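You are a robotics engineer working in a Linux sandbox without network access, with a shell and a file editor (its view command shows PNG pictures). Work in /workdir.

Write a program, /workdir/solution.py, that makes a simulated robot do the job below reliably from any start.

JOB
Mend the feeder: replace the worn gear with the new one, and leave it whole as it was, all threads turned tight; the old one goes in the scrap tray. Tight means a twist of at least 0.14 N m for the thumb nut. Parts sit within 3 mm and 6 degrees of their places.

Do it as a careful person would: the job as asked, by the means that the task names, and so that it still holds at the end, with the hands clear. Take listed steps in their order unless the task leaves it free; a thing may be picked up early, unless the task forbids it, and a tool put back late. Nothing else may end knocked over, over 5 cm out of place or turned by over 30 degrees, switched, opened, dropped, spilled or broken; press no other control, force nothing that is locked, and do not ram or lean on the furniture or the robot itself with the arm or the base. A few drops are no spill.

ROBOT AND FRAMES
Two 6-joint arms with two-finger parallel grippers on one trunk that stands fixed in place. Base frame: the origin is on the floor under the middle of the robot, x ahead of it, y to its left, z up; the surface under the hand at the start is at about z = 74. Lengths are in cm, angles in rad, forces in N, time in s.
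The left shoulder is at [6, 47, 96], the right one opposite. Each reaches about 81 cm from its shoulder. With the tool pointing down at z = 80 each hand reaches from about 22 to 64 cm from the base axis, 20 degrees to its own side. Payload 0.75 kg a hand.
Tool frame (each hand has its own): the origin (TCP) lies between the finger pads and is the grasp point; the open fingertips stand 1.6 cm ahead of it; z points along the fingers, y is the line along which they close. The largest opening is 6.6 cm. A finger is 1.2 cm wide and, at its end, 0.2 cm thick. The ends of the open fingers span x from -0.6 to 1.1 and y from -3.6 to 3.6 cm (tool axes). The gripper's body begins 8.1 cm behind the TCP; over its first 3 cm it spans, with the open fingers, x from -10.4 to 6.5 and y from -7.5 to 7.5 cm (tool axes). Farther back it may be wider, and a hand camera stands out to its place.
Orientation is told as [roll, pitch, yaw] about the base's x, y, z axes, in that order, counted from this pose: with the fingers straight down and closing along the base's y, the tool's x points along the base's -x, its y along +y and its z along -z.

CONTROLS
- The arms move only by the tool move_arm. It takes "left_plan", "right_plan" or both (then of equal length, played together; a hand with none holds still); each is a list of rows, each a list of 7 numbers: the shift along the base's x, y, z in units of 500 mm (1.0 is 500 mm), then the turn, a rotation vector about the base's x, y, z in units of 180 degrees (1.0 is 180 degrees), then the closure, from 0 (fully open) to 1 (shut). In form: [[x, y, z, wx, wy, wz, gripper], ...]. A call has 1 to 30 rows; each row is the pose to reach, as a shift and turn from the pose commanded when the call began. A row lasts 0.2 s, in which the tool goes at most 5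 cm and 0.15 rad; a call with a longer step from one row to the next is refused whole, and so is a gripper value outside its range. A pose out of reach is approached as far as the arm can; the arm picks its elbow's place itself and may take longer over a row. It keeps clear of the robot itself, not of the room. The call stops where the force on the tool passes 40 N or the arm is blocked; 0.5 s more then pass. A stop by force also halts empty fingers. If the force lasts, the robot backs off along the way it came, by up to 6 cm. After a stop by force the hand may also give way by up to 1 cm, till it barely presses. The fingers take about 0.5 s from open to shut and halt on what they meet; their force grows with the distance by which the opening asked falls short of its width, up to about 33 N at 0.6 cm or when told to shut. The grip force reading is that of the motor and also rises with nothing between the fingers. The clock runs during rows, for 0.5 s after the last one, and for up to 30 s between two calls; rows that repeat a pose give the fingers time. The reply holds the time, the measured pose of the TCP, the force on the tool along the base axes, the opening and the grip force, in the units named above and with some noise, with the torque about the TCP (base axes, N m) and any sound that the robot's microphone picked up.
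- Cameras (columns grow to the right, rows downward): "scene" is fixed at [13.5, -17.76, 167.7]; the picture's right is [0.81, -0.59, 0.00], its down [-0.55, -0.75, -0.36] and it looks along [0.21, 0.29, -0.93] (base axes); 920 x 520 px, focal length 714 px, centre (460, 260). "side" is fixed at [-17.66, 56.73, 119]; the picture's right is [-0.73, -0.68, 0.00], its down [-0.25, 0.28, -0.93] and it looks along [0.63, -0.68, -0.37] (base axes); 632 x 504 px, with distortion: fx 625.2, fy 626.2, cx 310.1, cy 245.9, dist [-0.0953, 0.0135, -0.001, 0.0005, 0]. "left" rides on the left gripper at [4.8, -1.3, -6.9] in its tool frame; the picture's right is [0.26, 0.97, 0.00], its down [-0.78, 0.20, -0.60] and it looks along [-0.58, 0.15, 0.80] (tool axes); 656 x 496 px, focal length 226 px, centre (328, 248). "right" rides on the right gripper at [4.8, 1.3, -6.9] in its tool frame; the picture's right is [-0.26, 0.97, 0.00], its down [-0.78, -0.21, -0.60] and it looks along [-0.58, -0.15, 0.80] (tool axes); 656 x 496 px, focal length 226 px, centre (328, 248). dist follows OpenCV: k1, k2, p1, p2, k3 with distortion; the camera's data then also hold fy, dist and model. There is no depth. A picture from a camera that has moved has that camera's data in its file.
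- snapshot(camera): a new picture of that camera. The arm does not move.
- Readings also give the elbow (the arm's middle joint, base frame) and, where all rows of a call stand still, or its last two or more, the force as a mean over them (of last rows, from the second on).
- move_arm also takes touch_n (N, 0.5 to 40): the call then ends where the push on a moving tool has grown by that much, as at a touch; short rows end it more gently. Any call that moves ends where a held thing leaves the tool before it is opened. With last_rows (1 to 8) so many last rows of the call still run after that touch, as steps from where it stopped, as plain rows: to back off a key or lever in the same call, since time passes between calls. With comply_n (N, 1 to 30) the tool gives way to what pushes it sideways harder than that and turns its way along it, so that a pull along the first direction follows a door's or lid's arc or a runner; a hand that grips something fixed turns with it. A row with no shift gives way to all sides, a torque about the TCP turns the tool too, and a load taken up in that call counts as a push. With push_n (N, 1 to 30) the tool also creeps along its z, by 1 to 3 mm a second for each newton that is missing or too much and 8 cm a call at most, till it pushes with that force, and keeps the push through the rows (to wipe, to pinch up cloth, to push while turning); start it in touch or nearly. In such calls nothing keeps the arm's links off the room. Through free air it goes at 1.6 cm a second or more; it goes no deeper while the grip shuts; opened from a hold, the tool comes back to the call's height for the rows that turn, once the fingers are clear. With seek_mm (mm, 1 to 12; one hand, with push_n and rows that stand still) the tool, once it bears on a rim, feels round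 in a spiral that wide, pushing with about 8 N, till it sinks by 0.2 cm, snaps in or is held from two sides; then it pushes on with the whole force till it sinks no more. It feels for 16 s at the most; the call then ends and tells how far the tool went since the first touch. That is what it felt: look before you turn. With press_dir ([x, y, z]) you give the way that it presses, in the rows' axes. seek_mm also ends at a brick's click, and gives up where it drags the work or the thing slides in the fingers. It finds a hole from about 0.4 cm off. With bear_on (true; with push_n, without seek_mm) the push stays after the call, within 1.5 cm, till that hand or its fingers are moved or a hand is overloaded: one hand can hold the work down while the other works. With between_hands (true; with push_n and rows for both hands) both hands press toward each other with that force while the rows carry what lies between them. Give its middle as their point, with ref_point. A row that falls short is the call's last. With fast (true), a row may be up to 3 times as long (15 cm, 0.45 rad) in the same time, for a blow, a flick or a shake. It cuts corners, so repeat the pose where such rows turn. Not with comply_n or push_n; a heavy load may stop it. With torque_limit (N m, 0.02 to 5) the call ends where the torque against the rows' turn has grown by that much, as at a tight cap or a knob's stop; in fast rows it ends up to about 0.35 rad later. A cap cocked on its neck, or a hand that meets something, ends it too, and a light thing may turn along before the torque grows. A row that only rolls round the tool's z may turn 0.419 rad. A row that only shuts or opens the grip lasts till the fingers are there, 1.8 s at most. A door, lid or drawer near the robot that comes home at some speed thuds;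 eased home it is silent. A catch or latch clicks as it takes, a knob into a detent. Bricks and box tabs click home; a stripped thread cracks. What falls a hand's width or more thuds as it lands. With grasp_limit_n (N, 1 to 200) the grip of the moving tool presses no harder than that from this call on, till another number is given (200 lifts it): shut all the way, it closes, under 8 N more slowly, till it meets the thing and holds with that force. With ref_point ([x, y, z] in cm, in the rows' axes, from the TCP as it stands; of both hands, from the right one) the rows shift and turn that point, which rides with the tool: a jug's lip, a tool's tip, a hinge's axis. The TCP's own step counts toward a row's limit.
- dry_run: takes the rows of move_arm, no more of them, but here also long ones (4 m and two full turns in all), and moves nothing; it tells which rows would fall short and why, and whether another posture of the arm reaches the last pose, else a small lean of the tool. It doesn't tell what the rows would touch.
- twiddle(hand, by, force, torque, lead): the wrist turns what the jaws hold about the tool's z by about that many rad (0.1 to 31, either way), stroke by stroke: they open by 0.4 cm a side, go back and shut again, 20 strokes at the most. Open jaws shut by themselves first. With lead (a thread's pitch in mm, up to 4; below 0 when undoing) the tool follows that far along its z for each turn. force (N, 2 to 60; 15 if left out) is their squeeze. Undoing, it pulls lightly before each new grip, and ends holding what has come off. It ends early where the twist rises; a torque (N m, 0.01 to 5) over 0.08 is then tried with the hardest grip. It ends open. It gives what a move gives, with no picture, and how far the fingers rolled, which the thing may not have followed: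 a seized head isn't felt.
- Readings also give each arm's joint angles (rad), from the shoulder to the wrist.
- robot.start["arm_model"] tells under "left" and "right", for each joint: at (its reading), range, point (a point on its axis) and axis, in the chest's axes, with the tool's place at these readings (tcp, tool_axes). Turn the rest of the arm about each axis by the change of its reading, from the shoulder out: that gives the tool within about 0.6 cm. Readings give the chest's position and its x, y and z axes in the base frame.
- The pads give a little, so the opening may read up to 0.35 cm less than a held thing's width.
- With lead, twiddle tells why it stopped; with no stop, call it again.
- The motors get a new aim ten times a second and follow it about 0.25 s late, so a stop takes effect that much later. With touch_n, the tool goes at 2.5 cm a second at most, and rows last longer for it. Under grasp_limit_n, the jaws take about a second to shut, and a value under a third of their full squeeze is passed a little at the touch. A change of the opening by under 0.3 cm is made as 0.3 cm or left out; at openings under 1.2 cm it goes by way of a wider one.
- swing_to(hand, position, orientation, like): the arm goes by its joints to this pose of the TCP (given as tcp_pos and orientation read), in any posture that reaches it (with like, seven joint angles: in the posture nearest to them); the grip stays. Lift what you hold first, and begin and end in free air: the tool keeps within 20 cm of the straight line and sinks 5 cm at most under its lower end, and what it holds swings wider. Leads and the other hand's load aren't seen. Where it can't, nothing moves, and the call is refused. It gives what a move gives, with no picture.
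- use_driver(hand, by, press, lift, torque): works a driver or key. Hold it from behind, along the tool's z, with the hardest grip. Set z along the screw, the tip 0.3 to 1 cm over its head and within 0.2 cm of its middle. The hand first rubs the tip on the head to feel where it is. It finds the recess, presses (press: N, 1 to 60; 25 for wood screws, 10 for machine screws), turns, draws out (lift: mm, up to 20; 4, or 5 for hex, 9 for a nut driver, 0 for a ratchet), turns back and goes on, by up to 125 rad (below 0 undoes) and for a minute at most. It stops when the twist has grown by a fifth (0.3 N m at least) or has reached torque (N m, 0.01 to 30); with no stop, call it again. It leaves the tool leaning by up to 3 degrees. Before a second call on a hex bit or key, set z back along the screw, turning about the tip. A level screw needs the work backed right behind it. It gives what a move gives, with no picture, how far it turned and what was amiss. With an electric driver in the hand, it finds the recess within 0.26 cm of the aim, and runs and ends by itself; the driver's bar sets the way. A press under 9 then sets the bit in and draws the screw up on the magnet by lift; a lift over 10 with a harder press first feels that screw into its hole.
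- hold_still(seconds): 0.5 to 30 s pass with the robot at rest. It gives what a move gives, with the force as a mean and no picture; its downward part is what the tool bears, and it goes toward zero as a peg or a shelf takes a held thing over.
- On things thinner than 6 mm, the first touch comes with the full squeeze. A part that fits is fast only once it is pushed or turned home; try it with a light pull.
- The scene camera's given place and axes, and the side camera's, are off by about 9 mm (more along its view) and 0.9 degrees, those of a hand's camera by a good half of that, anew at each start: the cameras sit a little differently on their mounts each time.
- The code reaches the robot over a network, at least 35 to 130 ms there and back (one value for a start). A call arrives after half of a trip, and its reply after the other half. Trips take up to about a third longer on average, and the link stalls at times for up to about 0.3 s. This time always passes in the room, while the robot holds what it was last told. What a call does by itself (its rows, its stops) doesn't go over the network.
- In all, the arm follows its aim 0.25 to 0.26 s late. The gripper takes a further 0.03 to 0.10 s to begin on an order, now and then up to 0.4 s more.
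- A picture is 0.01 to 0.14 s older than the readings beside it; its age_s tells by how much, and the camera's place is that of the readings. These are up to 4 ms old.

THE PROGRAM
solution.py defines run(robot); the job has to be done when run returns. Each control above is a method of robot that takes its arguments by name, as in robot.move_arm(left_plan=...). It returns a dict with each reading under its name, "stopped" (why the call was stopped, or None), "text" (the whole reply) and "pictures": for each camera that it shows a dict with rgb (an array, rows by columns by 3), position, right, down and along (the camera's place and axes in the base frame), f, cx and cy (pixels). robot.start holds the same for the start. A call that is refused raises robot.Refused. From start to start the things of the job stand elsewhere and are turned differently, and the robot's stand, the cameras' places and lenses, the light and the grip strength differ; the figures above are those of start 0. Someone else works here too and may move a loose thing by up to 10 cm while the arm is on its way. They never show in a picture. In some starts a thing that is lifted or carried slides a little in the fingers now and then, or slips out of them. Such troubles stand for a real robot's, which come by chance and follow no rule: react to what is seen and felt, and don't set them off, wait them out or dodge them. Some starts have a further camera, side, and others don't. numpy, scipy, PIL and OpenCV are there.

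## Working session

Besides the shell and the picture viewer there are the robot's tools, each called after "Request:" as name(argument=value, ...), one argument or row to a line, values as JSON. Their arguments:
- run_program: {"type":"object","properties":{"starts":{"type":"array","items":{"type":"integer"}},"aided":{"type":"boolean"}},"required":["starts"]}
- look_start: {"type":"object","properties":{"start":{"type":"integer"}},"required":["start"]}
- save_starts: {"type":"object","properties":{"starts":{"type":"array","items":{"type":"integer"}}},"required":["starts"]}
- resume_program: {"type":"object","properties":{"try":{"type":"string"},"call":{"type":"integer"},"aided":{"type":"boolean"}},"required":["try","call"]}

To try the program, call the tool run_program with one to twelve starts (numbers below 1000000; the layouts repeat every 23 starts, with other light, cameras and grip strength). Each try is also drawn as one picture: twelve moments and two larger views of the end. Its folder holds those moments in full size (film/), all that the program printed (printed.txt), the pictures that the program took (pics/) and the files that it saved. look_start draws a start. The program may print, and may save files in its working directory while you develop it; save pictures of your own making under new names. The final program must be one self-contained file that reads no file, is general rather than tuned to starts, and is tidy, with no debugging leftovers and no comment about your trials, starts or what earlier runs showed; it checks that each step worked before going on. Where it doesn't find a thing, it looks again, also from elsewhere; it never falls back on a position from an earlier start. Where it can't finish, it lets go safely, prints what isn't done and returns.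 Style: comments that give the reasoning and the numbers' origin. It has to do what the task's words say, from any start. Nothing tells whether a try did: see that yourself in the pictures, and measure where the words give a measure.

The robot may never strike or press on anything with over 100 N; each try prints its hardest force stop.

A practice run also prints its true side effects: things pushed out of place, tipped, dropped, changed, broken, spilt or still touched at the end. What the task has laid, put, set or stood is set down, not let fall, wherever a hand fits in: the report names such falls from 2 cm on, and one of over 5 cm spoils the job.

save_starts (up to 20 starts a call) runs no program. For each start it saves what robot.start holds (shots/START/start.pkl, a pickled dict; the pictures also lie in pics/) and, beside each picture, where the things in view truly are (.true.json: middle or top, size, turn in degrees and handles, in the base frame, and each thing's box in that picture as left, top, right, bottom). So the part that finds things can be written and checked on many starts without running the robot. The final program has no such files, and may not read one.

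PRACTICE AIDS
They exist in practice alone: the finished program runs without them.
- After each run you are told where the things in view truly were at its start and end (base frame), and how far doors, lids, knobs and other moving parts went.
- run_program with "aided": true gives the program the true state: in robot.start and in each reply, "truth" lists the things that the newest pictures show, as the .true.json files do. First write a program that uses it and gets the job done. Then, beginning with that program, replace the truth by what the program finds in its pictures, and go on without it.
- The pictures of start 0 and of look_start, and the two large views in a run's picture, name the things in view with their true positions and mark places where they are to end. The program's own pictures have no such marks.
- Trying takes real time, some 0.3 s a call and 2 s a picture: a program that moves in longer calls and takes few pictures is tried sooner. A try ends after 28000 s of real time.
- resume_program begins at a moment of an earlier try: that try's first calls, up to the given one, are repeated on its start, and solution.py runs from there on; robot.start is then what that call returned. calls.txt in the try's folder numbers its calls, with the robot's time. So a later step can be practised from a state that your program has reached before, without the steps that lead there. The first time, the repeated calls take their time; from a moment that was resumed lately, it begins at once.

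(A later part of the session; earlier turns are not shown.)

Request:
run_program(
  starts=[0,1,2,3,4,5,6,7,8,9,10,11],
  aided=true,
)

```text
start 0: the program ran to its end; ended at 4 s after 3 calls; force stops 0; side effects: none; picture: runs/013_start0/film.png
truly, at the start (base frame, cm): new gear middle [28.9, 13.4, 75.4], turned -53.0 degrees; feeder cover middle [41.0, 5.0, 81.6], turned -90.0 degrees; thumb nut middle [41.0, 1.7, 82.7], turned -90.0 degrees; feed wheel middle [41.0, 5.0, 83.2], turned -90.0 degrees; worn gear middle [41.0, 5.0, 80.0], turned -90.0 degrees; scrap tray top [41.4, -10.9, 74.4], turned -109.0 degrees; scrap tray middle [41.4, -10.9, 75.1], turned -109.0 degrees; spares dish middle [28.9, 13.4, 74.6], turned -53.0 degrees; feeder leaflet middle [62.1, 1.6, 87.3], turned -91.0 degrees; blue fuse middle [37.5, 35.2, 75.8], turned -90.0 degrees; terminal block middle [43.0, 35.2, 75.8], turned -90.0 degrees
truly, at the end (base frame, cm): new gear middle [28.9, 13.4, 75.4], turned -53.0 degrees; feeder cover middle [41.0, 5.0, 81.6], turned -90.0 degrees; thumb nut middle [41.0, 1.7, 82.7], turned -90.0 degrees; feed wheel middle [41.0, 5.0, 83.2], turned -90.0 degrees; worn gear middle [41.0, 5.0, 80.0], turned -90.0 degrees; scrap tray top [41.4, -10.9, 74.4], turned -109.0 degrees; red fuse middle [37.5, 40.8, 75.8], turned -90.0 degrees; blue fuse middle [37.5, 35.2, 75.8], turned -90.0 degrees; terminal block middle [43.0, 40.8, 75.8], turned -90.0 degrees; fan bridge middle [27.0, 59.0, 74.7], turned -87.0 degrees; terminal block middle [43.0, 35.2, 75.8], turned -90.0 degrees; module stand middle [43.0, 38.0, 74.7], turned -90.0 degrees; memory card middle [48.5, 38.0, 76.2], turned -90.0 degrees; printer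 controller middle [43.5, 59.0, 76.5], turned -90.0 degrees; spares dish middle [28.9, 13.4, 74.6], turned -53.0 degrees; stepper driver middle [38.5, 76.6, 75.7], turned -86.0 degrees

start 1: the program ran to its end; ended at 4 s after 3 calls; force stops 0; side effects: none; picture: runs/013_start1/film.png
truly, at the start (base frame, cm): new gear middle [54.4, 24.4, 75.4], turned -99.0 degrees; feeder cover middle [51.0, 10.0, 81.6], turned -90.0 degrees; thumb nut middle [51.0, 6.7, 82.7], turned -90.0 degrees; feed wheel middle [51.0, 10.0, 83.2], turned -90.0 degrees; worn gear middle [51.0, 10.0, 80.0], turned -90.0 degrees; scrap tray top [39.7, 18.2, 74.4], turned 70.0 degrees; scrap tray middle [39.7, 18.2, 75.1], turned 70.0 degrees; blue fuse middle [47.5, 40.2, 75.8], turned -90.0 degrees; red fuse middle [47.5, 45.8, 75.8], turned -90.0 degrees; spares dish middle [54.4, 24.4, 74.6], turned -99.0 degrees; terminal block middle [53.0, 40.2, 75.8], turned -90.0 degrees; terminal block middle [53.0, 45.8, 75.8], turned -90.0 degrees; module stand middle [53.0, 43.0, 74.7], turned -90.0 degrees; feeder leaflet middle [72.9, 7.3, 87.3], turned -87.0 degrees; memory card middle [58.5, 43.0, 76.2], turned -90.0 degrees
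truly, at the end (base frame, cm): new gear middle [54.4, 24.4, 75.4], turned -99.0 degrees; feeder cover middle [51.0, 10.0, 81.6], turned -90.0 degrees; thumb nut middle [51.0, 6.7, 82.7], turned -90.0 degrees; feed wheel middle [51.0, 10.0, 83.2], turned -90.0 degrees; worn gear middle [51.0, 10.0, 80.0], turned -90.0 degrees; scrap tray top [39.7, 18.2, 74.4], turned 70.0 degrees; red fuse middle [47.5, 45.8, 75.8], turned -90.0 degrees; blue fuse middle [47.5, 40.2, 75.8], turned -90.0 degrees; fan bridge middle [37.0, 64.0, 74.7], turned -87.0 degrees; terminal block middle [53.0, 45.8, 75.8], turned -90.0 degrees; terminal block middle [53.0, 40.2, 75.8], turned -90.0 degrees; module stand middle [53.0, 43.0, 74.7], turned -90.0 degrees; scrap tray middle [39.7, 18.2, 75.1], turned 70.0 degrees; memory card middle [58.5, 43.0, 76.2], turned -90.0 degrees; printer controller middle [53.5, 64.0, 76.5], turned -90.0 degrees; spares dish middle [54.4, 24.4, 74.6], turned -99.0 degrees

start 2: the program ran to its end; ended at 4 s after 3 calls; force stops 0; side effects: none; picture: runs/013_start2/film.png
truly, at the start (base frame, cm): new gear middle [33.4, 24.8, 75.4], turned -58.0 degrees; feeder cover middle [41.0, 15.0, 81.6], turned -90.0 degrees; thumb nut middle [41.0, 11.7, 82.7], turned -90.0 degrees; feed wheel middle [41.0, 15.0, 83.2], turned -90.0 degrees; worn gear middle [41.0, 15.0, 80.0], turned -90.0 degrees; scrap tray top [34.8, 4.7, 74.4], turned -79.0 degrees; scrap tray middle [34.8, 4.7, 75.1], turned -79.0 degrees; blue fuse middle [37.5, 45.2, 75.8], turned -90.0 degrees; terminal block middle [43.0, 45.2, 75.8], turned -90.0 degrees; red fuse middle [37.5, 50.8, 75.8], turned -90.0 degrees; memory card middle [48.5, 48.0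, 76.2], turned -90.0 degrees; terminal block middle [43.0, 50.8, 75.8], turned -90.0 degrees; module stand middle [43.0, 48.0, 74.7], turned -90.0 degrees; spares dish middle [33.4, 24.8, 74.6], turned -58.0 degrees; feeder leaflet middle [65.9, 22.3, 87.3], turned -90.0 degrees
truly, at the end (base frame, cm): new gear middle [33.4, 24.8, 75.4], turned -58.0 degrees; feeder cover middle [41.0, 15.0, 81.6], turned -90.0 degrees; thumb nut middle [41.0, 11.7, 82.7], turned -90.0 degrees; feed wheel middle [41.0, 15.0, 83.2], turned -90.0 degrees; worn gear middle [41.0, 15.0, 80.0], turned -90.0 degrees; scrap tray top [34.8, 4.7, 74.4], turned -79.0 degrees; blue fuse middle [37.5, 45.2, 75.8], turned -90.0 degrees; red fuse middle [37.5, 50.8, 75.8], turned -90.0 degrees; terminal block middle [43.0, 45.2, 75.8], turned -90.0 degrees; terminal block middle [43.0, 50.8, 75.8], turned -90.0 degrees; module stand middle [43.0, 48.0, 74.7], turned -90.0 degrees; memory card middle [48.5, 48.0, 76.2], turned -90.0 degrees; spares dish middle [33.4, 24.8, 74.6], turned -58.0 degrees; fan bridge middle [27.0, 69.0, 74.7], turned -87.0 degrees; printer controller middle [43.5, 69.0, 76.5], turned -90.0 degrees

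start 3: the program ran to its end; ended at 4 s after 3 calls; force stops 0; side effects: none; picture: runs/013_start3/film.png
truly, at the start (base frame, cm): new gear middle [37.9, 21.8, 75.4], turned -74.0 degrees; feeder cover middle [46.0, 15.0, 81.6], turned -90.0 degrees; thumb nut middle [46.0, 11.7, 82.7], turned -90.0 degrees; feed wheel middle [46.0, 15.0, 83.2], turned -90.0 degrees; worn gear middle [46.0, 15.0, 80.0], turned -90.0 degrees; scrap tray top [48.8, 2.4, 74.4], turned 43.0 degrees; spares dish middle [37.9, 21.8, 74.6], turned -74.0 degrees; scrap tray middle [48.8, 2.4, 75.1], turned 43.0 degrees; blue fuse middle [42.5, 45.2, 75.8], turned -90.0 degrees; terminal block middle [48.0, 45.2, 75.8], turned -90.0 degrees; red fuse middle [42.5, 50.8, 75.8], turned -90.0 degrees; module stand middle [48.0, 48.0, 74.7], turned -90.0 degrees; terminal block middle [48.0, 50.8, 75.8], turned -90.0 degrees; memory card middle [53.5, 48.0, 76.2], turned -90.0 degrees; feeder leaflet middle [69.9, 16.1, 87.3], turned -93.0 degrees
truly, at the end (base frame, cm): new gear middle [37.9, 21.8, 75.4], turned -74.0 degrees; feeder cover middle [46.0, 15.0, 81.6], turned -90.0 degrees; thumb nut middle [46.0, 11.7, 82.7], turned -90.0 degrees; feed wheel middle [46.0, 15.0, 83.2], turned -90.0 degrees; worn gear middle [46.0, 15.0, 80.0], turned -90.0 degrees; scrap tray top [48.8, 2.4, 74.4], turned 43.0 degrees; blue fuse middle [42.5, 45.2, 75.8], turned -90.0 degrees; red fuse middle [42.5, 50.8, 75.8], turned -90.0 degrees; terminal block middle [48.0, 45.2, 75.8], turned -90.0 degrees; terminal block middle [48.0, 50.8, 75.8], turned -90.0 degrees; module stand middle [48.0, 48.0, 74.7], turned -90.0 degrees; memory card middle [53.5, 48.0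, 76.2], turned -90.0 degrees; fan bridge middle [32.0, 69.0, 74.7], turned -87.0 degrees; spares dish middle [37.9, 21.8, 74.6], turned -74.0 degrees; printer controller middle [48.5, 69.0, 76.5], turned -90.0 degrees

start 4: the program ran to its end; ended at 4 s after 3 calls; force stops 0; side effects: none; picture: runs/013_start4/film.png
truly, at the start (base frame, cm): new gear middle [27.4, 14.5, 75.4], turned -111.0 degrees; feeder cover middle [41.0, 0.0, 81.6], turned -90.0 degrees; thumb nut middle [41.0, -3.3, 82.7], turned -90.0 degrees; feed wheel middle [41.0, 0.0, 83.2], turned -90.0 degrees; worn gear middle [41.0, 0.0, 80.0], turned -90.0 degrees; scrap tray top [40.6, -13.6, 74.4], turned -106.0 degrees; spares dish middle [27.4, 14.5, 74.6], turned -111.0 degrees; scrap tray middle [40.6, -13.6, 75.1], turned -106.0 degrees; blue fuse middle [37.5, 30.2, 75.8], turned -90.0 degrees; terminal block middle [43.0, 30.2, 75.8], turned -90.0 degrees; red fuse middle [37.5, 35.8, 75.8], turned -90.0 degrees; module stand middle [43.0, 33.0, 74.7], turned -90.0 degrees; feeder leaflet middle [61.7, -0.4, 87.3], turned -90.0 degrees; terminal block middle [43.0, 35.8, 75.8], turned -90.0 degrees; memory card middle [48.5, 33.0, 76.2], turned -90.0 degrees
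truly, at the end (base frame, cm): new gear middle [27.4, 14.5, 75.4], turned -111.0 degrees; feeder cover middle [41.0, 0.0, 81.6], turned -90.0 degrees; thumb nut middle [41.0, -3.3, 82.7], turned -90.0 degrees; feed wheel middle [41.0, 0.0, 83.2], turned -90.0 degrees; worn gear middle [41.0, 0.0, 80.0], turned -90.0 degrees; scrap tray top [40.6, -13.6, 74.4], turned -106.0 degrees; fan bridge middle [27.0, 54.0, 74.7], turned -87.0 degrees; red fuse middle [37.5, 35.8, 75.8], turned -90.0 degrees; blue fuse middle [37.5, 30.2, 75.8], turned -90.0 degrees; terminal block middle [43.0, 35.8, 75.8], turned -90.0 degrees; printer controller middle [43.5, 54.0, 76.5], turned -90.0 degrees; terminal block middle [43.0, 30.2, 75.8], turned -90.0 degrees; module stand middle [43.0, 33.0, 74.7], turned -90.0 degrees; memory card middle [48.5, 33.0, 76.2], turned -90.0 degrees; stepper driver middle [38.5, 71.6, 75.7], turned -86.0 degrees; stepper driver middle [43.9, 71.6, 75.7], turned -98.0 degrees

start 5: the program ran to its end; ended at 3 s after 3 calls; force stops 0; side effects: none; picture: runs/013_start5/film.png
truly, at the start (base frame, cm): new gear middle [28.0, 16.0, 75.4], turned -65.0 degrees; feeder cover middle [41.0, 5.0, 81.6], turned -90.0 degrees; thumb nut middle [41.0, 1.7, 82.7], turned -90.0 degrees; feed wheel middle [41.0, 5.0, 83.2], turned -90.0 degrees; worn gear middle [41.0, 5.0, 80.0], turned -90.0 degrees; scrap tray top [31.5, 1.2, 74.4], turned -85.0 degrees; scrap tray middle [31.5, 1.2, 75.1], turned -85.0 degrees; blue fuse middle [37.5, 35.2, 75.8], turned -90.0 degrees; terminal block middle [43.0, 35.2, 75.8], turned -90.0 degrees; spares dish middle [28.0, 16.0, 74.6], turned -65.0 degrees; red fuse middle [37.5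, 40.8, 75.8], turned -90.0 degrees; terminal block middle [43.0, 40.8, 75.8], turned -90.0 degrees; memory card middle [48.5, 38.0, 76.2], turned -90.0 degrees; module stand middle [43.0, 38.0, 74.7], turned -90.0 degrees; feeder leaflet middle [64.0, 6.4, 87.3], turned -100.0 degrees
truly, at the end (base frame, cm): new gear middle [28.0, 16.0, 75.4], turned -65.0 degrees; feeder cover middle [41.0, 5.0, 81.6], turned -90.0 degrees; thumb nut middle [41.0, 1.7, 82.7], turned -90.0 degrees; feed wheel middle [41.0, 5.0, 83.2], turned -90.0 degrees; worn gear middle [41.0, 5.0, 80.0], turned -90.0 degrees; scrap tray top [31.5, 1.2, 74.4], turned -85.0 degrees; red fuse middle [37.5, 40.8, 75.8], turned -90.0 degrees; blue fuse middle [37.5, 35.2, 75.8], turned -90.0 degrees; terminal block middle [43.0, 40.8, 75.8], turned -90.0 degrees; fan bridge middle [27.0, 59.0, 74.7], turned -87.0 degrees; terminal block middle [43.0, 35.2, 75.8], turned -90.0 degrees; module stand middle [43.0, 38.0, 74.7], turned -90.0 degrees; memory card middle [48.5, 38.0, 76.2], turned -90.0 degrees; printer controller middle [43.5, 59.0, 76.5], turned -90.0 degrees; spares dish middle [28.0, 16.0, 74.6], turned -65.0 degrees; stepper driver middle [38.5, 76.6, 75.7], turned -86.0 degrees

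start 6: the program ran to its end; ended at 4 s after 3 calls; force stops 0; side effects: none; picture: runs/013_start6/film.png
truly, at the start (base frame, cm): new gear middle [31.1, 19.7, 75.4], turned -78.0 degrees; feeder cover middle [46.0, 10.0, 81.6], turned -90.0 degrees; thumb nut middle [46.0, 6.7, 82.7], turned -90.0 degrees; feed wheel middle [46.0, 10.0, 83.2], turned -90.0 degrees; worn gear middle [46.0, 10.0, 80.0], turned -90.0 degrees; scrap tray top [44.4, -4.7, 74.4], turned -63.0 degrees; scrap tray middle [44.4, -4.7, 75.1], turned -63.0 degrees; spares dish middle [31.1, 19.7, 74.6], turned -78.0 degrees; blue fuse middle [42.5, 40.2, 75.8], turned -90.0 degrees; terminal block middle [48.0, 40.2, 75.8], turned -90.0 degrees; red fuse middle [42.5, 45.8, 75.8], turned -90.0 degrees; module stand middle [48.0, 43.0, 74.7], turned -90.0 degrees; terminal block middle [48.0, 45.8, 75.8], turned -90.0 degrees; memory card middle [53.5, 43.0, 76.2], turned -90.0 degrees; feeder leaflet middle [71.9, 10.8, 87.3], turned -89.0 degrees
truly, at the end (base frame, cm): new gear middle [31.1, 19.7, 75.4], turned -78.0 degrees; feeder cover middle [46.0, 10.0, 81.6], turned -90.0 degrees; thumb nut middle [46.0, 6.7, 82.7], turned -90.0 degrees; feed wheel middle [46.0, 10.0, 83.2], turned -90.0 degrees; worn gear middle [46.0, 10.0, 80.0], turned -90.0 degrees; scrap tray top [44.4, -4.7, 74.4], turned -63.0 degrees; red fuse middle [42.5, 45.8, 75.8], turned -90.0 degrees; blue fuse middle [42.5, 40.2, 75.8], turned -90.0 degrees; terminal block middle [48.0, 45.8, 75.8], turned -90.0 degrees; terminal block middle [48.0, 40.2, 75.8], turned -90.0 degrees; fan bridge middle [32.0, 64.0, 74.7], turned -87.0 degrees; module stand middle [48.0, 43.0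, 74.7], turned -90.0 degrees; memory card middle [53.5, 43.0, 76.2], turned -90.0 degrees; spares dish middle [31.1, 19.7, 74.6], turned -78.0 degrees; printer controller middle [48.5, 64.0, 76.5], turned -90.0 degrees

start 7: the program ran to its end; ended at 4 s after 3 calls; force stops 0; side effects: none; picture: runs/013_start7/film.png
truly, at the start (base frame, cm): new gear middle [36.7, 10.0, 75.4], turned -57.0 degrees; feeder cover middle [46.0, -5.0, 81.6], turned -90.0 degrees; thumb nut middle [46.0, -8.3, 82.7], turned -90.0 degrees; feed wheel middle [46.0, -5.0, 83.2], turned -90.0 degrees; worn gear middle [46.0, -5.0, 80.0], turned -90.0 degrees; scrap tray top [41.6, -19.6, 74.4], turned 142.0 degrees; spares dish middle [36.7, 10.0, 74.6], turned -57.0 degrees; blue fuse middle [42.5, 25.2, 75.8], turned -90.0 degrees; scrap tray middle [41.6, -19.6, 75.1], turned 142.0 degrees; terminal block middle [48.0, 25.2, 75.8], turned -90.0 degrees; module stand middle [48.0, 28.0, 74.7], turned -90.0 degrees; terminal block middle [48.0, 30.8, 75.8], turned -90.0 degrees; memory card middle [53.5, 28.0, 76.2], turned -90.0 degrees; feeder leaflet middle [66.2, -10.9, 87.3], turned -92.0 degrees
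truly, at the end (base frame, cm): new gear middle [36.7, 10.0, 75.4], turned -57.0 degrees; feeder cover middle [46.0, -5.0, 81.6], turned -90.0 degrees; thumb nut middle [46.0, -8.3, 82.7], turned -90.0 degrees; feed wheel middle [46.0, -5.0, 83.2], turned -90.0 degrees; worn gear middle [46.0, -5.0, 80.0], turned -90.0 degrees; scrap tray top [41.6, -19.6, 74.4], turned 142.0 degrees; fan bridge middle [32.0, 49.0, 74.7], turned -87.0 degrees; red fuse middle [42.5, 30.8, 75.8], turned -90.0 degrees; printer controller middle [48.5, 49.0, 76.5], turned -90.0 degrees; blue fuse middle [42.5, 25.2, 75.8], turned -90.0 degrees; terminal block middle [48.0, 30.8, 75.8], turned -90.0 degrees; module stand middle [48.0, 28.0, 74.7], turned -90.0 degrees; terminal block middle [48.0, 25.2, 75.8], turned -90.0 degrees; scrap tray middle [41.6, -19.6, 75.1], turned 142.0 degrees; memory card middle [53.5, 28.0, 76.2], turned -90.0 degrees; antistatic pad middle [49.0, 69.0, 74.3], turned -90.0 degrees

start 8: the program ran to its end; ended at 4 s after 3 calls; force stops 0; side effects: none; picture: runs/013_start8/film.png
truly, at the start (base frame, cm): new gear middle [30.3, 11.9, 75.4], turned -108.0 degrees; feeder cover middle [41.0, 0.0, 81.6], turned -90.0 degrees; thumb nut middle [41.0, -3.3, 82.7], turned -90.0 degrees; feed wheel middle [41.0, 0.0, 83.2], turned -90.0 degrees; worn gear middle [41.0, 0.0, 80.0], turned -90.0 degrees; scrap tray top [35.7, -16.1, 74.4], turned -76.0 degrees; spares dish middle [30.3, 11.9, 74.6], turned -108.0 degrees; blue fuse middle [37.5, 30.2, 75.8], turned -90.0 degrees; terminal block middle [43.0, 30.2, 75.8], turned -90.0 degrees; red fuse middle [37.5, 35.8, 75.8], turned -90.0 degrees; module stand middle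 [43.0, 33.0, 74.7], turned -90.0 degrees; memory card middle [48.5, 33.0, 76.2], turned -90.0 degrees; terminal block middle [43.0, 35.8, 75.8], turned -90.0 degrees; scrap tray middle [35.7, -16.1, 75.1], turned -76.0 degrees; feeder leaflet middle [66.6, 1.1, 87.3], turned -89.0 degrees
truly, at the end (base frame, cm): new gear middle [30.3, 11.9, 75.4], turned -108.0 degrees; feeder cover middle [41.0, 0.0, 81.6], turned -90.0 degrees; thumb nut middle [41.0, -3.3, 82.7], turned -90.0 degrees; feed wheel middle [41.0, 0.0, 83.2], turned -90.0 degrees; worn gear middle [41.0, 0.0, 80.0], turned -90.0 degrees; scrap tray top [35.7, -16.1, 74.4], turned -76.0 degrees; fan bridge middle [27.0, 54.0, 74.7], turned -87.0 degrees; red fuse middle [37.5, 35.8, 75.8], turned -90.0 degrees; blue fuse middle [37.5, 30.2, 75.8], turned -90.0 degrees; terminal block middle [43.0, 35.8, 75.8], turned -90.0 degrees; printer controller middle [43.5, 54.0, 76.5], turned -90.0 degrees; terminal block middle [43.0, 30.2, 75.8], turned -90.0 degrees; module stand middle [43.0, 33.0, 74.7], turned -90.0 degrees; memory card middle [48.5, 33.0, 76.2], turned -90.0 degrees; stepper driver middle [38.5, 71.6, 75.7], turned -86.0 degrees; scrap tray middle [35.7, -16.1, 75.1], turned -76.0 degrees

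start 9: the program ran to its end; ended at 4 s after 3 calls; force stops 0; side effects: none; picture: runs/013_start9/film.png
truly, at the start (base frame, cm): new gear middle [29.9, 15.5, 75.4], turned -106.0 degrees; feeder cover middle [46.0, 10.0, 81.6], turned -90.0 degrees; thumb nut middle [46.0, 6.7, 82.7], turned -90.0 degrees; feed wheel middle [46.0, 10.0, 83.2], turned -90.0 degrees; worn gear middle [46.0, 10.0, 80.0], turned -90.0 degrees; scrap tray top [43.6, -6.0, 74.4], turned -31.0 degrees; scrap tray middle [43.6, -6.0, 75.1], turned -31.0 degrees; spares dish middle [29.9, 15.5, 74.6], turned -106.0 degrees; blue fuse middle [42.5, 40.2, 75.8], turned -90.0 degrees; terminal block middle [48.0, 40.2, 75.8], turned -90.0 degrees; red fuse middle [42.5, 45.8, 75.8], turned -90.0 degrees; terminal block middle [48.0, 45.8, 75.8], turned -90.0 degrees; module stand middle [48.0, 43.0, 74.7], turned -90.0 degrees; memory card middle [53.5, 43.0, 76.2], turned -90.0 degrees
truly, at the end (base frame, cm): new gear middle [29.9, 15.5, 75.4], turned -106.0 degrees; feeder cover middle [46.0, 10.0, 81.6], turned -90.0 degrees; thumb nut middle [46.0, 6.7, 82.7], turned -90.0 degrees; feed wheel middle [46.0, 10.0, 83.2], turned -90.0 degrees; worn gear middle [46.0, 10.0, 80.0], turned -90.0 degrees; scrap tray top [43.6, -6.0, 74.4], turned -31.0 degrees; red fuse middle [42.5, 45.8, 75.8], turned -90.0 degrees; blue fuse middle [42.5, 40.2, 75.8], turned -90.0 degrees; terminal block middle [48.0, 45.8, 75.8], turned -90.0 degrees; terminal block middle [48.0, 40.2, 75.8], turned -90.0 degrees; fan bridge middle [32.0, 64.0, 74.7], turned -87.0 degrees; module stand middle [48.0, 43.0, 74.7], turned -90.0 degrees; memory card middle [53.5, 43.0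, 76.2], turned -90.0 degrees; printer controller middle [48.5, 64.0, 76.5], turned -90.0 degrees; spares dish middle [29.9, 15.5, 74.6], turned -106.0 degrees

start 10: the program ran to its end; ended at 4 s after 3 calls; force stops 0; side effects: none; picture: runs/013_start10/film.png
truly, at the start (base frame, cm): new gear middle [32.7, 9.4, 75.4], turned -90.0 degrees; feeder cover middle [41.0, 0.0, 81.6], turned -90.0 degrees; thumb nut middle [41.0, -3.3, 82.7], turned -90.0 degrees; feed wheel middle [41.0, 0.0, 83.2], turned -90.0 degrees; worn gear middle [41.0, 0.0, 80.0], turned -90.0 degrees; scrap tray top [33.9, -18.2, 74.4], turned -60.0 degrees; scrap tray middle [33.9, -18.2, 75.1], turned -60.0 degrees; spares dish middle [32.7, 9.4, 74.6], turned -90.0 degrees; blue fuse middle [37.5, 30.2, 75.8], turned -90.0 degrees; feeder leaflet middle [63.1, -2.3, 87.3], turned -99.0 degrees; terminal block middle [43.0, 30.2, 75.8], turned -90.0 degrees; red fuse middle [37.5, 35.8, 75.8], turned -90.0 degrees; module stand middle [43.0, 33.0, 74.7], turned -90.0 degrees; terminal block middle [43.0, 35.8, 75.8], turned -90.0 degrees; memory card middle [48.5, 33.0, 76.2], turned -90.0 degrees
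truly, at the end (base frame, cm): new gear middle [32.7, 9.4, 75.4], turned -90.0 degrees; feeder cover middle [41.0, 0.0, 81.6], turned -90.0 degrees; thumb nut middle [41.0, -3.3, 82.7], turned -90.0 degrees; feed wheel middle [41.0, 0.0, 83.2], turned -90.0 degrees; worn gear middle [41.0, 0.0, 80.0], turned -90.0 degrees; scrap tray top [33.9, -18.2, 74.4], turned -60.0 degrees; fan bridge middle [27.0, 54.0, 74.7], turned -87.0 degrees; red fuse middle [37.5, 35.8, 75.8], turned -90.0 degrees; blue fuse middle [37.5, 30.2, 75.8], turned -90.0 degrees; terminal block middle [43.0, 35.8, 75.8], turned -90.0 degrees; printer controller middle [43.5, 54.0, 76.5], turned -90.0 degrees; terminal block middle [43.0, 30.2, 75.8], turned -90.0 degrees; module stand middle [43.0, 33.0, 74.7], turned -90.0 degrees; memory card middle [48.5, 33.0, 76.2], turned -90.0 degrees; stepper driver middle [38.5, 71.6, 75.7], turned -86.0 degrees; scrap tray middle [33.9, -18.2, 75.1], turned -60.0 degrees

start 11: the program ran to its end; ended at 4 s after 3 calls; force stops 0; side effects: none; picture: runs/013_start11/film.png
truly, at the start (base frame, cm): new gear middle [31.0, 28.2, 75.4], turned -62.0 degrees; feeder cover middle [46.0, 15.0, 81.6], turned -90.0 degrees; thumb nut middle [46.0, 11.7, 82.7], turned -90.0 degrees; feed wheel middle [46.0, 15.0, 83.2], turned -90.0 degrees; worn gear middle [46.0, 15.0, 80.0], turned -90.0 degrees; scrap tray top [43.5, 4.5, 74.4], turned -119.0 degrees; scrap tray middle [43.5, 4.5, 75.1], turned -119.0 degrees; spares dish middle [31.0, 28.2, 74.6], turned -62.0 degrees; blue fuse middle [42.5, 45.2, 75.8], turned -90.0 degrees; terminal block middle [48.0, 45.2, 75.8], turned -90.0 degrees; red fuse middle [42.5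, 50.8, 75.8], turned -90.0 degrees; terminal block middle [48.0, 50.8, 75.8], turned -90.0 degrees; module stand middle [48.0, 48.0, 74.7], turned -90.0 degrees; memory card middle [53.5, 48.0, 76.2], turned -90.0 degrees
truly, at the end (base frame, cm): new gear middle [31.0, 28.2, 75.4], turned -62.0 degrees; feeder cover middle [46.0, 15.0, 81.6], turned -90.0 degrees; thumb nut middle [46.0, 11.7, 82.7], turned -90.0 degrees; feed wheel middle [46.0, 15.0, 83.2], turned -90.0 degrees; worn gear middle [46.0, 15.0, 80.0], turned -90.0 degrees; scrap tray top [43.5, 4.5, 74.4], turned -119.0 degrees; blue fuse middle [42.5, 45.2, 75.8], turned -90.0 degrees; red fuse middle [42.5, 50.8, 75.8], turned -90.0 degrees; spares dish middle [31.0, 28.2, 74.6], turned -62.0 degrees; terminal block middle [48.0, 45.2, 75.8], turned -90.0 degrees; terminal block middle [48.0, 50.8, 75.8], turned -90.0 degrees; module stand middle [48.0, 48.0, 74.7], turned -90.0 degrees; memory card middle [53.5, 48.0, 76.2], turned -90.0 degrees; fan bridge middle [32.0, 69.0, 74.7], turned -87.0 degrees; printer controller middle [48.5, 69.0, 76.5], turned -90.0 degrees
```

```bash
cd /workdir && ls && ls src dev v | head -100 && wc -l src/* && cat dev/build.sh
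```

```text
__pycache__
dev
pics
runs
shots
solution.py
src
start0
v
dev:
ba.py
build.sh
dims.py
e1.py
e10.py
e2.py
e3.py
e4.py
e5.py
e6.py
e7.py
e8.py
e9.py
kv.py
model0.py
mont.py
p.sh
plot.py
t1.py
t10.py
t11.py
t12.py
t13.py
t14.py
t15.py
t16.py
t2.py
t3.py
t4.py
t5.py
t6.py
t7.py
t8.py
t9.py
vis0.py
xlib.py

src:
00_dbg.py
10_geometry.py
20_models.py
30_vision.py
40_hand.py

v:
a.png
b.png
ik.pkl
m.png
p.txt
scenes.png
side0.png
   22 src/00_dbg.py
  123 src/10_geometry.py
   56 src/20_models.py
  197 src/30_vision.py
  293 src/40_hand.py
  691 total
#!/bin/bash
cd /workdir; cat src/00_dbg.py src/10_geometry.py src/20_models.py src/30_vision.py src/40_hand.py "$@" > solution.py; python3 -m py_compile solution.py
```

```bash
cd /workdir && cat src/00_dbg.py src/10_geometry.py src/20_models.py
```

```text
import pickle as _pk, numpy as _np
_np.set_printoptions(precision=2, suppress=True, linewidth=200)
def LOG(*a):
    print(' '.join(f'{x:.2f}' if isinstance(x, (float, _np.floating)) else str(x) for x in a))
_N = [0]
def KEEP(tag, view, hand=None, **kw):
    _N[0] += 1
    d = dict(rgb=view.rgb.astype('u1'), f=view.f, centre=view.centre, cam=(view.pose.p, view.pose.R))
    if hand is not None:
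        d.update(side=hand.side, tool=(hand.pose.p, hand.pose.R), width=hand.width, held=hand.held, q=hand.q, error=hand.error,
                 grip=None if hand.grip is None else (hand.grip.p, hand.grip.R), truth=hand.reply.get('truth'))
    for k, v in kw.items(): d[k] = (v.p, v.R) if hasattr(v, 'R') else v
    _pk.dump(d, open(f'k{_N[0]:03d}_{tag}.pkl', 'wb'))
def TRUE(rep, name):
    for t in rep.get('truth', []):
        if t['name'] == name and 'centre' in t: return t
_REC = []
def REC(hand, q0, command, options):
    _REC.append(dict(t=hand.reply['time_s'], side=hand.side, q0=q0, q=hand.q, command=_np.array(command), F=hand.force, T=hand.torque, J=hand.chain(hand.q)[1],
                     options=options, stopped=hand.reply['stopped'], w=hand.width, p=hand.pose.p))
def DUMP():
    _pk.dump(_REC, open('rec.pkl', 'wb'))
import cv2
import numpy as np
from scipy.spatial import ConvexHull
from scipy.spatial.transform import Rotation

DEG = np.pi / 180
UP = np.array([0.0, 0.0, 1.0])


# ---------------------------------------------------------------- geometry

def turn(vector):
    return Rotation.from_rotvec(np.array(vector, float)).as_matrix()


def length(vector):
    return float(np.linalg.norm(vector))


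def unit(vector):
    return np.asarray(vector, float) / max(length(vector), 1e-9)


def beyond(vector, band):
    """What is left of a vector when it is shortened by `band`."""
    return unit(vector) * max(length(vector) - band, 0)


def wrap(angle, period=2 * np.pi):
    return (angle + period / 2) % period - period / 2


def turn_onto(a, b):
    """The least rotation that takes direction a to direction b."""
    axis = np.cross(a, b)
    return turn(unit(axis) * np.arctan2(length(axis), np.dot(a, b)))


class Pose:
    """A rigid placement. A twist is (shift, rotation vector about the pose's own origin)."""

    def __init__(self, p=(0, 0, 0), R=np.eye(3)):
        self.p, self.R = np.array(p, float), np.array(R, float)

    def __matmul__(self, other):
        if isinstance(other, Pose):
            return Pose(self.R @ other.p + self.p, self.R @ other.R)
        return np.asarray(other, float) @ self.R.T + self.p

    def inv(self):
        return Pose(-self.R.T @ self.p, self.R.T)

    def plus(self, twist):
        return Pose(self.p + twist[:3], turn(twist[3:]) @ self.R)

    def minus(self, other):
        return np.r_[self.p - other.p, Rotation.from_matrix(self.R @ other.R.T).as_rotvec()]

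    def shifted(self, shift):
        return Pose(self.p + shift, self.R)

    @property
    def yaw(self):
        return np.arctan2(-self.R[0, 1], self.R[1, 1])

    @property
    def tilt(self):
        return np.arccos(np.clip(self.R[2, 2], -1, 1))


def upright(p, yaw=0.0):
    return Pose(p, turn(UP * yaw))


TOOL_DOWN = np.diag([-1.0, 1.0, -1.0])     # the pose from which orientations are counted


def pointing_down(p, yaw=0.0):
    return Pose(p, turn(UP * yaw) @ TOOL_DOWN)


class Solid:
    """A convex piece of one stuff. Only outlines of pieces that are `sharp` are fitted."""

    def __init__(self, stuff, points, sharp=True):
        self.stuff, self.points, self.sharp = stuff, np.array(points, float), sharp
        faces = ConvexHull(self.points).equations
        self.faces = faces[np.unique(faces.round(4), axis=0, return_index=True)[1]]

    def entry(self, origin, rays):
        """How far along each ray the piece is met; inf where it is missed."""
        slope = rays @ self.faces[:, :3].T
        slope[slope == 0] = 1e-12
        t = -(self.faces[:, :3] @ origin + self.faces[:, 3]) / slope
        near = np.where(slope < 0, t, -np.inf).max(1)
        far = np.where(slope > 0, t, np.inf).min(1)
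        return np.where((near < far) & (near > 0), near, np.inf)


class Ring:
    """A level circle that shows within an outline: the rim of a hole or of a top face."""

    def __init__(self, radius, z, y=0.0):
        self.centre, self.radius = np.array([0.0, y, z]), radius


def box(x, y, z, chamfer=0.0):
    """Corners of a box; x, y, z are ranges, or half sizes where they are single numbers."""
    spans = [(-s, s) if np.isscalar(s) else s for s in (x, y, z)]
    points = []
    for ends in np.ndindex(2, 2, 2):
        corner = np.array([span[end] for span, end in zip(spans, ends)], float)
        inward = chamfer * (1 - 2 * np.array(ends))
        points += [corner + inward * (1 - axis) for axis in np.eye(3)] if chamfer else [corner]
    return points


def lathe(profile, x=0.0, y=0.0, sides=24):
    """Corners of a round piece with a profile of (radius, z); the facets straddle the circle."""
    a = np.arange(sides) * 2 * np.pi / sides
    grow = 1 + (np.pi / sides) ** 2 / 3
    return np.concatenate([np.c_[x + grow * r * np.cos(a), y + grow * r * np.sin(a), np.full(sides, z)]
                           for r, z in profile])


# ---------------------------------------------------------------- the things

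BENCH = 74.0
SEAT_GEAR, SEAT_COVER, SEAT_NUT, SEAT_WHEEL = 5.0, 7.2, 8.0, 8.4
POST = 3.3
D = dict(px=2.285, py=4.185, pz0=4.4, pz1=4.99, pc=0.125, bx=3.2, bz=2.1, bc=0.27, tx=1.17, ty=5.41, tz=0.41,
         mx=2.0, qr=0.56, lx=-4.49, ly0=2.06, ly1=2.64, lz0=5.15, lz1=5.5,
         sr=0.25, sz=9.45, dr=0.24, dz=8.97, ir=0.24, iz=7.9,
         wr=1.46, wz=1.6, wc=0.18, wf=1.55, wfz=0.9, nr=1.065, nr2=1.04, nz0=0.42, nz=1.38, nb=0.6, nh=0.29,
         gr=1.015, gz=0.88, hr=0.795, hz=1.98, gh=0.3, ch=0.295, cx=1.7, cy=4.2, cz=0.8)


def models(D):
    return dict(
        frame=[Solid('blue', box(D['bx'], D['bx'], (0, D['bz']), D['bc'])),
               Solid('blue', box(D['tx'], D['ty'], (0, D['tz']))),
               Solid('motor', box(D['mx'], D['mx'], (D['bz'], 4.4), 0.2), sharp=False),
               Solid('red', box(D['px'], D['py'], (D['pz0'], D['pz1']), D['pc'])),
               Solid('red', lathe([(D['qr'], 5), (D['qr'], 7.19)], y=POST, sides=16)),
               Solid('red', lathe([(D['qr'], 5), (D['qr'], 7.19)], y=-POST, sides=16)),
               Solid('dark', box((D['lx'], 1.5), (D['ly0'], D['ly1']), (D['lz0'], D['lz1']))),
               Solid('idler', lathe([(0.65, 5.2), (0.65, 6.3)], y=1.9, sides=12), sharp=False),
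               Solid('tube', box((1.2, 3.6), (0.7, 1.5), (5.0, 5.9)), sharp=False),
               Solid('steel', lathe([(D['sr'], 5), (D['sr'], D['sz'] - .3), (0.1, D['sz'])], sides=12), sharp=False),
               Solid('steel', lathe([(D['dr'], 7.2), (D['dr'], D['dz'] - .2), (0.1, D['dz'])], y=-POST, sides=12), sharp=False),
               Solid('steel', lathe([(D['ir'], 7.2), (D['ir'], D['iz'] - .2), (0.1, D['iz'])], y=POST, sides=12), sharp=False)],
        cover=[Solid('yellow', box(D['cx'], D['cy'], (0, D['cz']))),
               Ring(D['ch'], D['cz']), Ring(D['ch'], D['cz'], POST), Ring(D['ch'], D['cz'], -POST)],
        wheel=[Solid('white', lathe([(D['wf'], 0), (D['wf'], D['wfz'])])),
               Solid('white', lathe([(D['wr'], D['wfz']), (D['wr'], D['wz'] - D['wc']), (D['wr'] - D['wc'], D['wz'])]))],
        nut=[Solid('metal', lathe([(D['nb'], 0), (D['nb'], D['nz0'])]), sharp=False),
             Solid('metal', lathe([(D['nr'], D['nz0']), (D['nr'], D['nz'])])), Ring(D['nh'], D['nz']), Ring(D['nr2'], D['nz'])],
        new=[Solid('brass', lathe([(D['gr'], 0), (D['gr'], D['gz'])])),
             Solid('brass', lathe([(D['hr'], D['gz']), (D['hr'], D['hz'])])), Ring(D['gh'], D['hz'])],
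        worn=[Solid('dark', lathe([(D['gr'], 0), (D['gr'], D['gz'])])),
              Solid('dark', lathe([(D['hr'], D['gz']), (D['hr'], D['hz'])]))])


MODEL = models(D)
SEATS = dict(worn=(0, 0, SEAT_GEAR), new=(0, 0, SEAT_GEAR), cover=(0, 0, SEAT_COVER),
             nut=(0, -POST, SEAT_NUT), wheel=(0, 0, SEAT_WHEEL))
TIP = 1.6       # the fingertips stand this far ahead of the TCP


def fingers(opening):
    """Both fingers in the tool frame: the wedge at each tip, and the bulge behind it."""
    h, pieces = opening / 2, []
    for side in (1, -1):
        tip = [(x, h + y, TIP) for x in (-0.164, 0.825) for y in (0.002, 0.169)]
        back = [(-1.068, h + 0.245, -1), (1.52, h + 0.169, -1), (1.349, h + 1.303, -1), (-1.068, h + 1.303, -1)]
        rest = back + [(x, h + y, -5) for x in (-2.5, 2.4) for y in (0.3, 3.6)] + [(1.8, h + 3.0, -2.6)]
        pieces += [Solid('finger', np.array(tip + back) * [1, side, 1]),
                   Solid('finger', np.array(rest) * [1, side, 1], sharp=False)]
    return pieces
```

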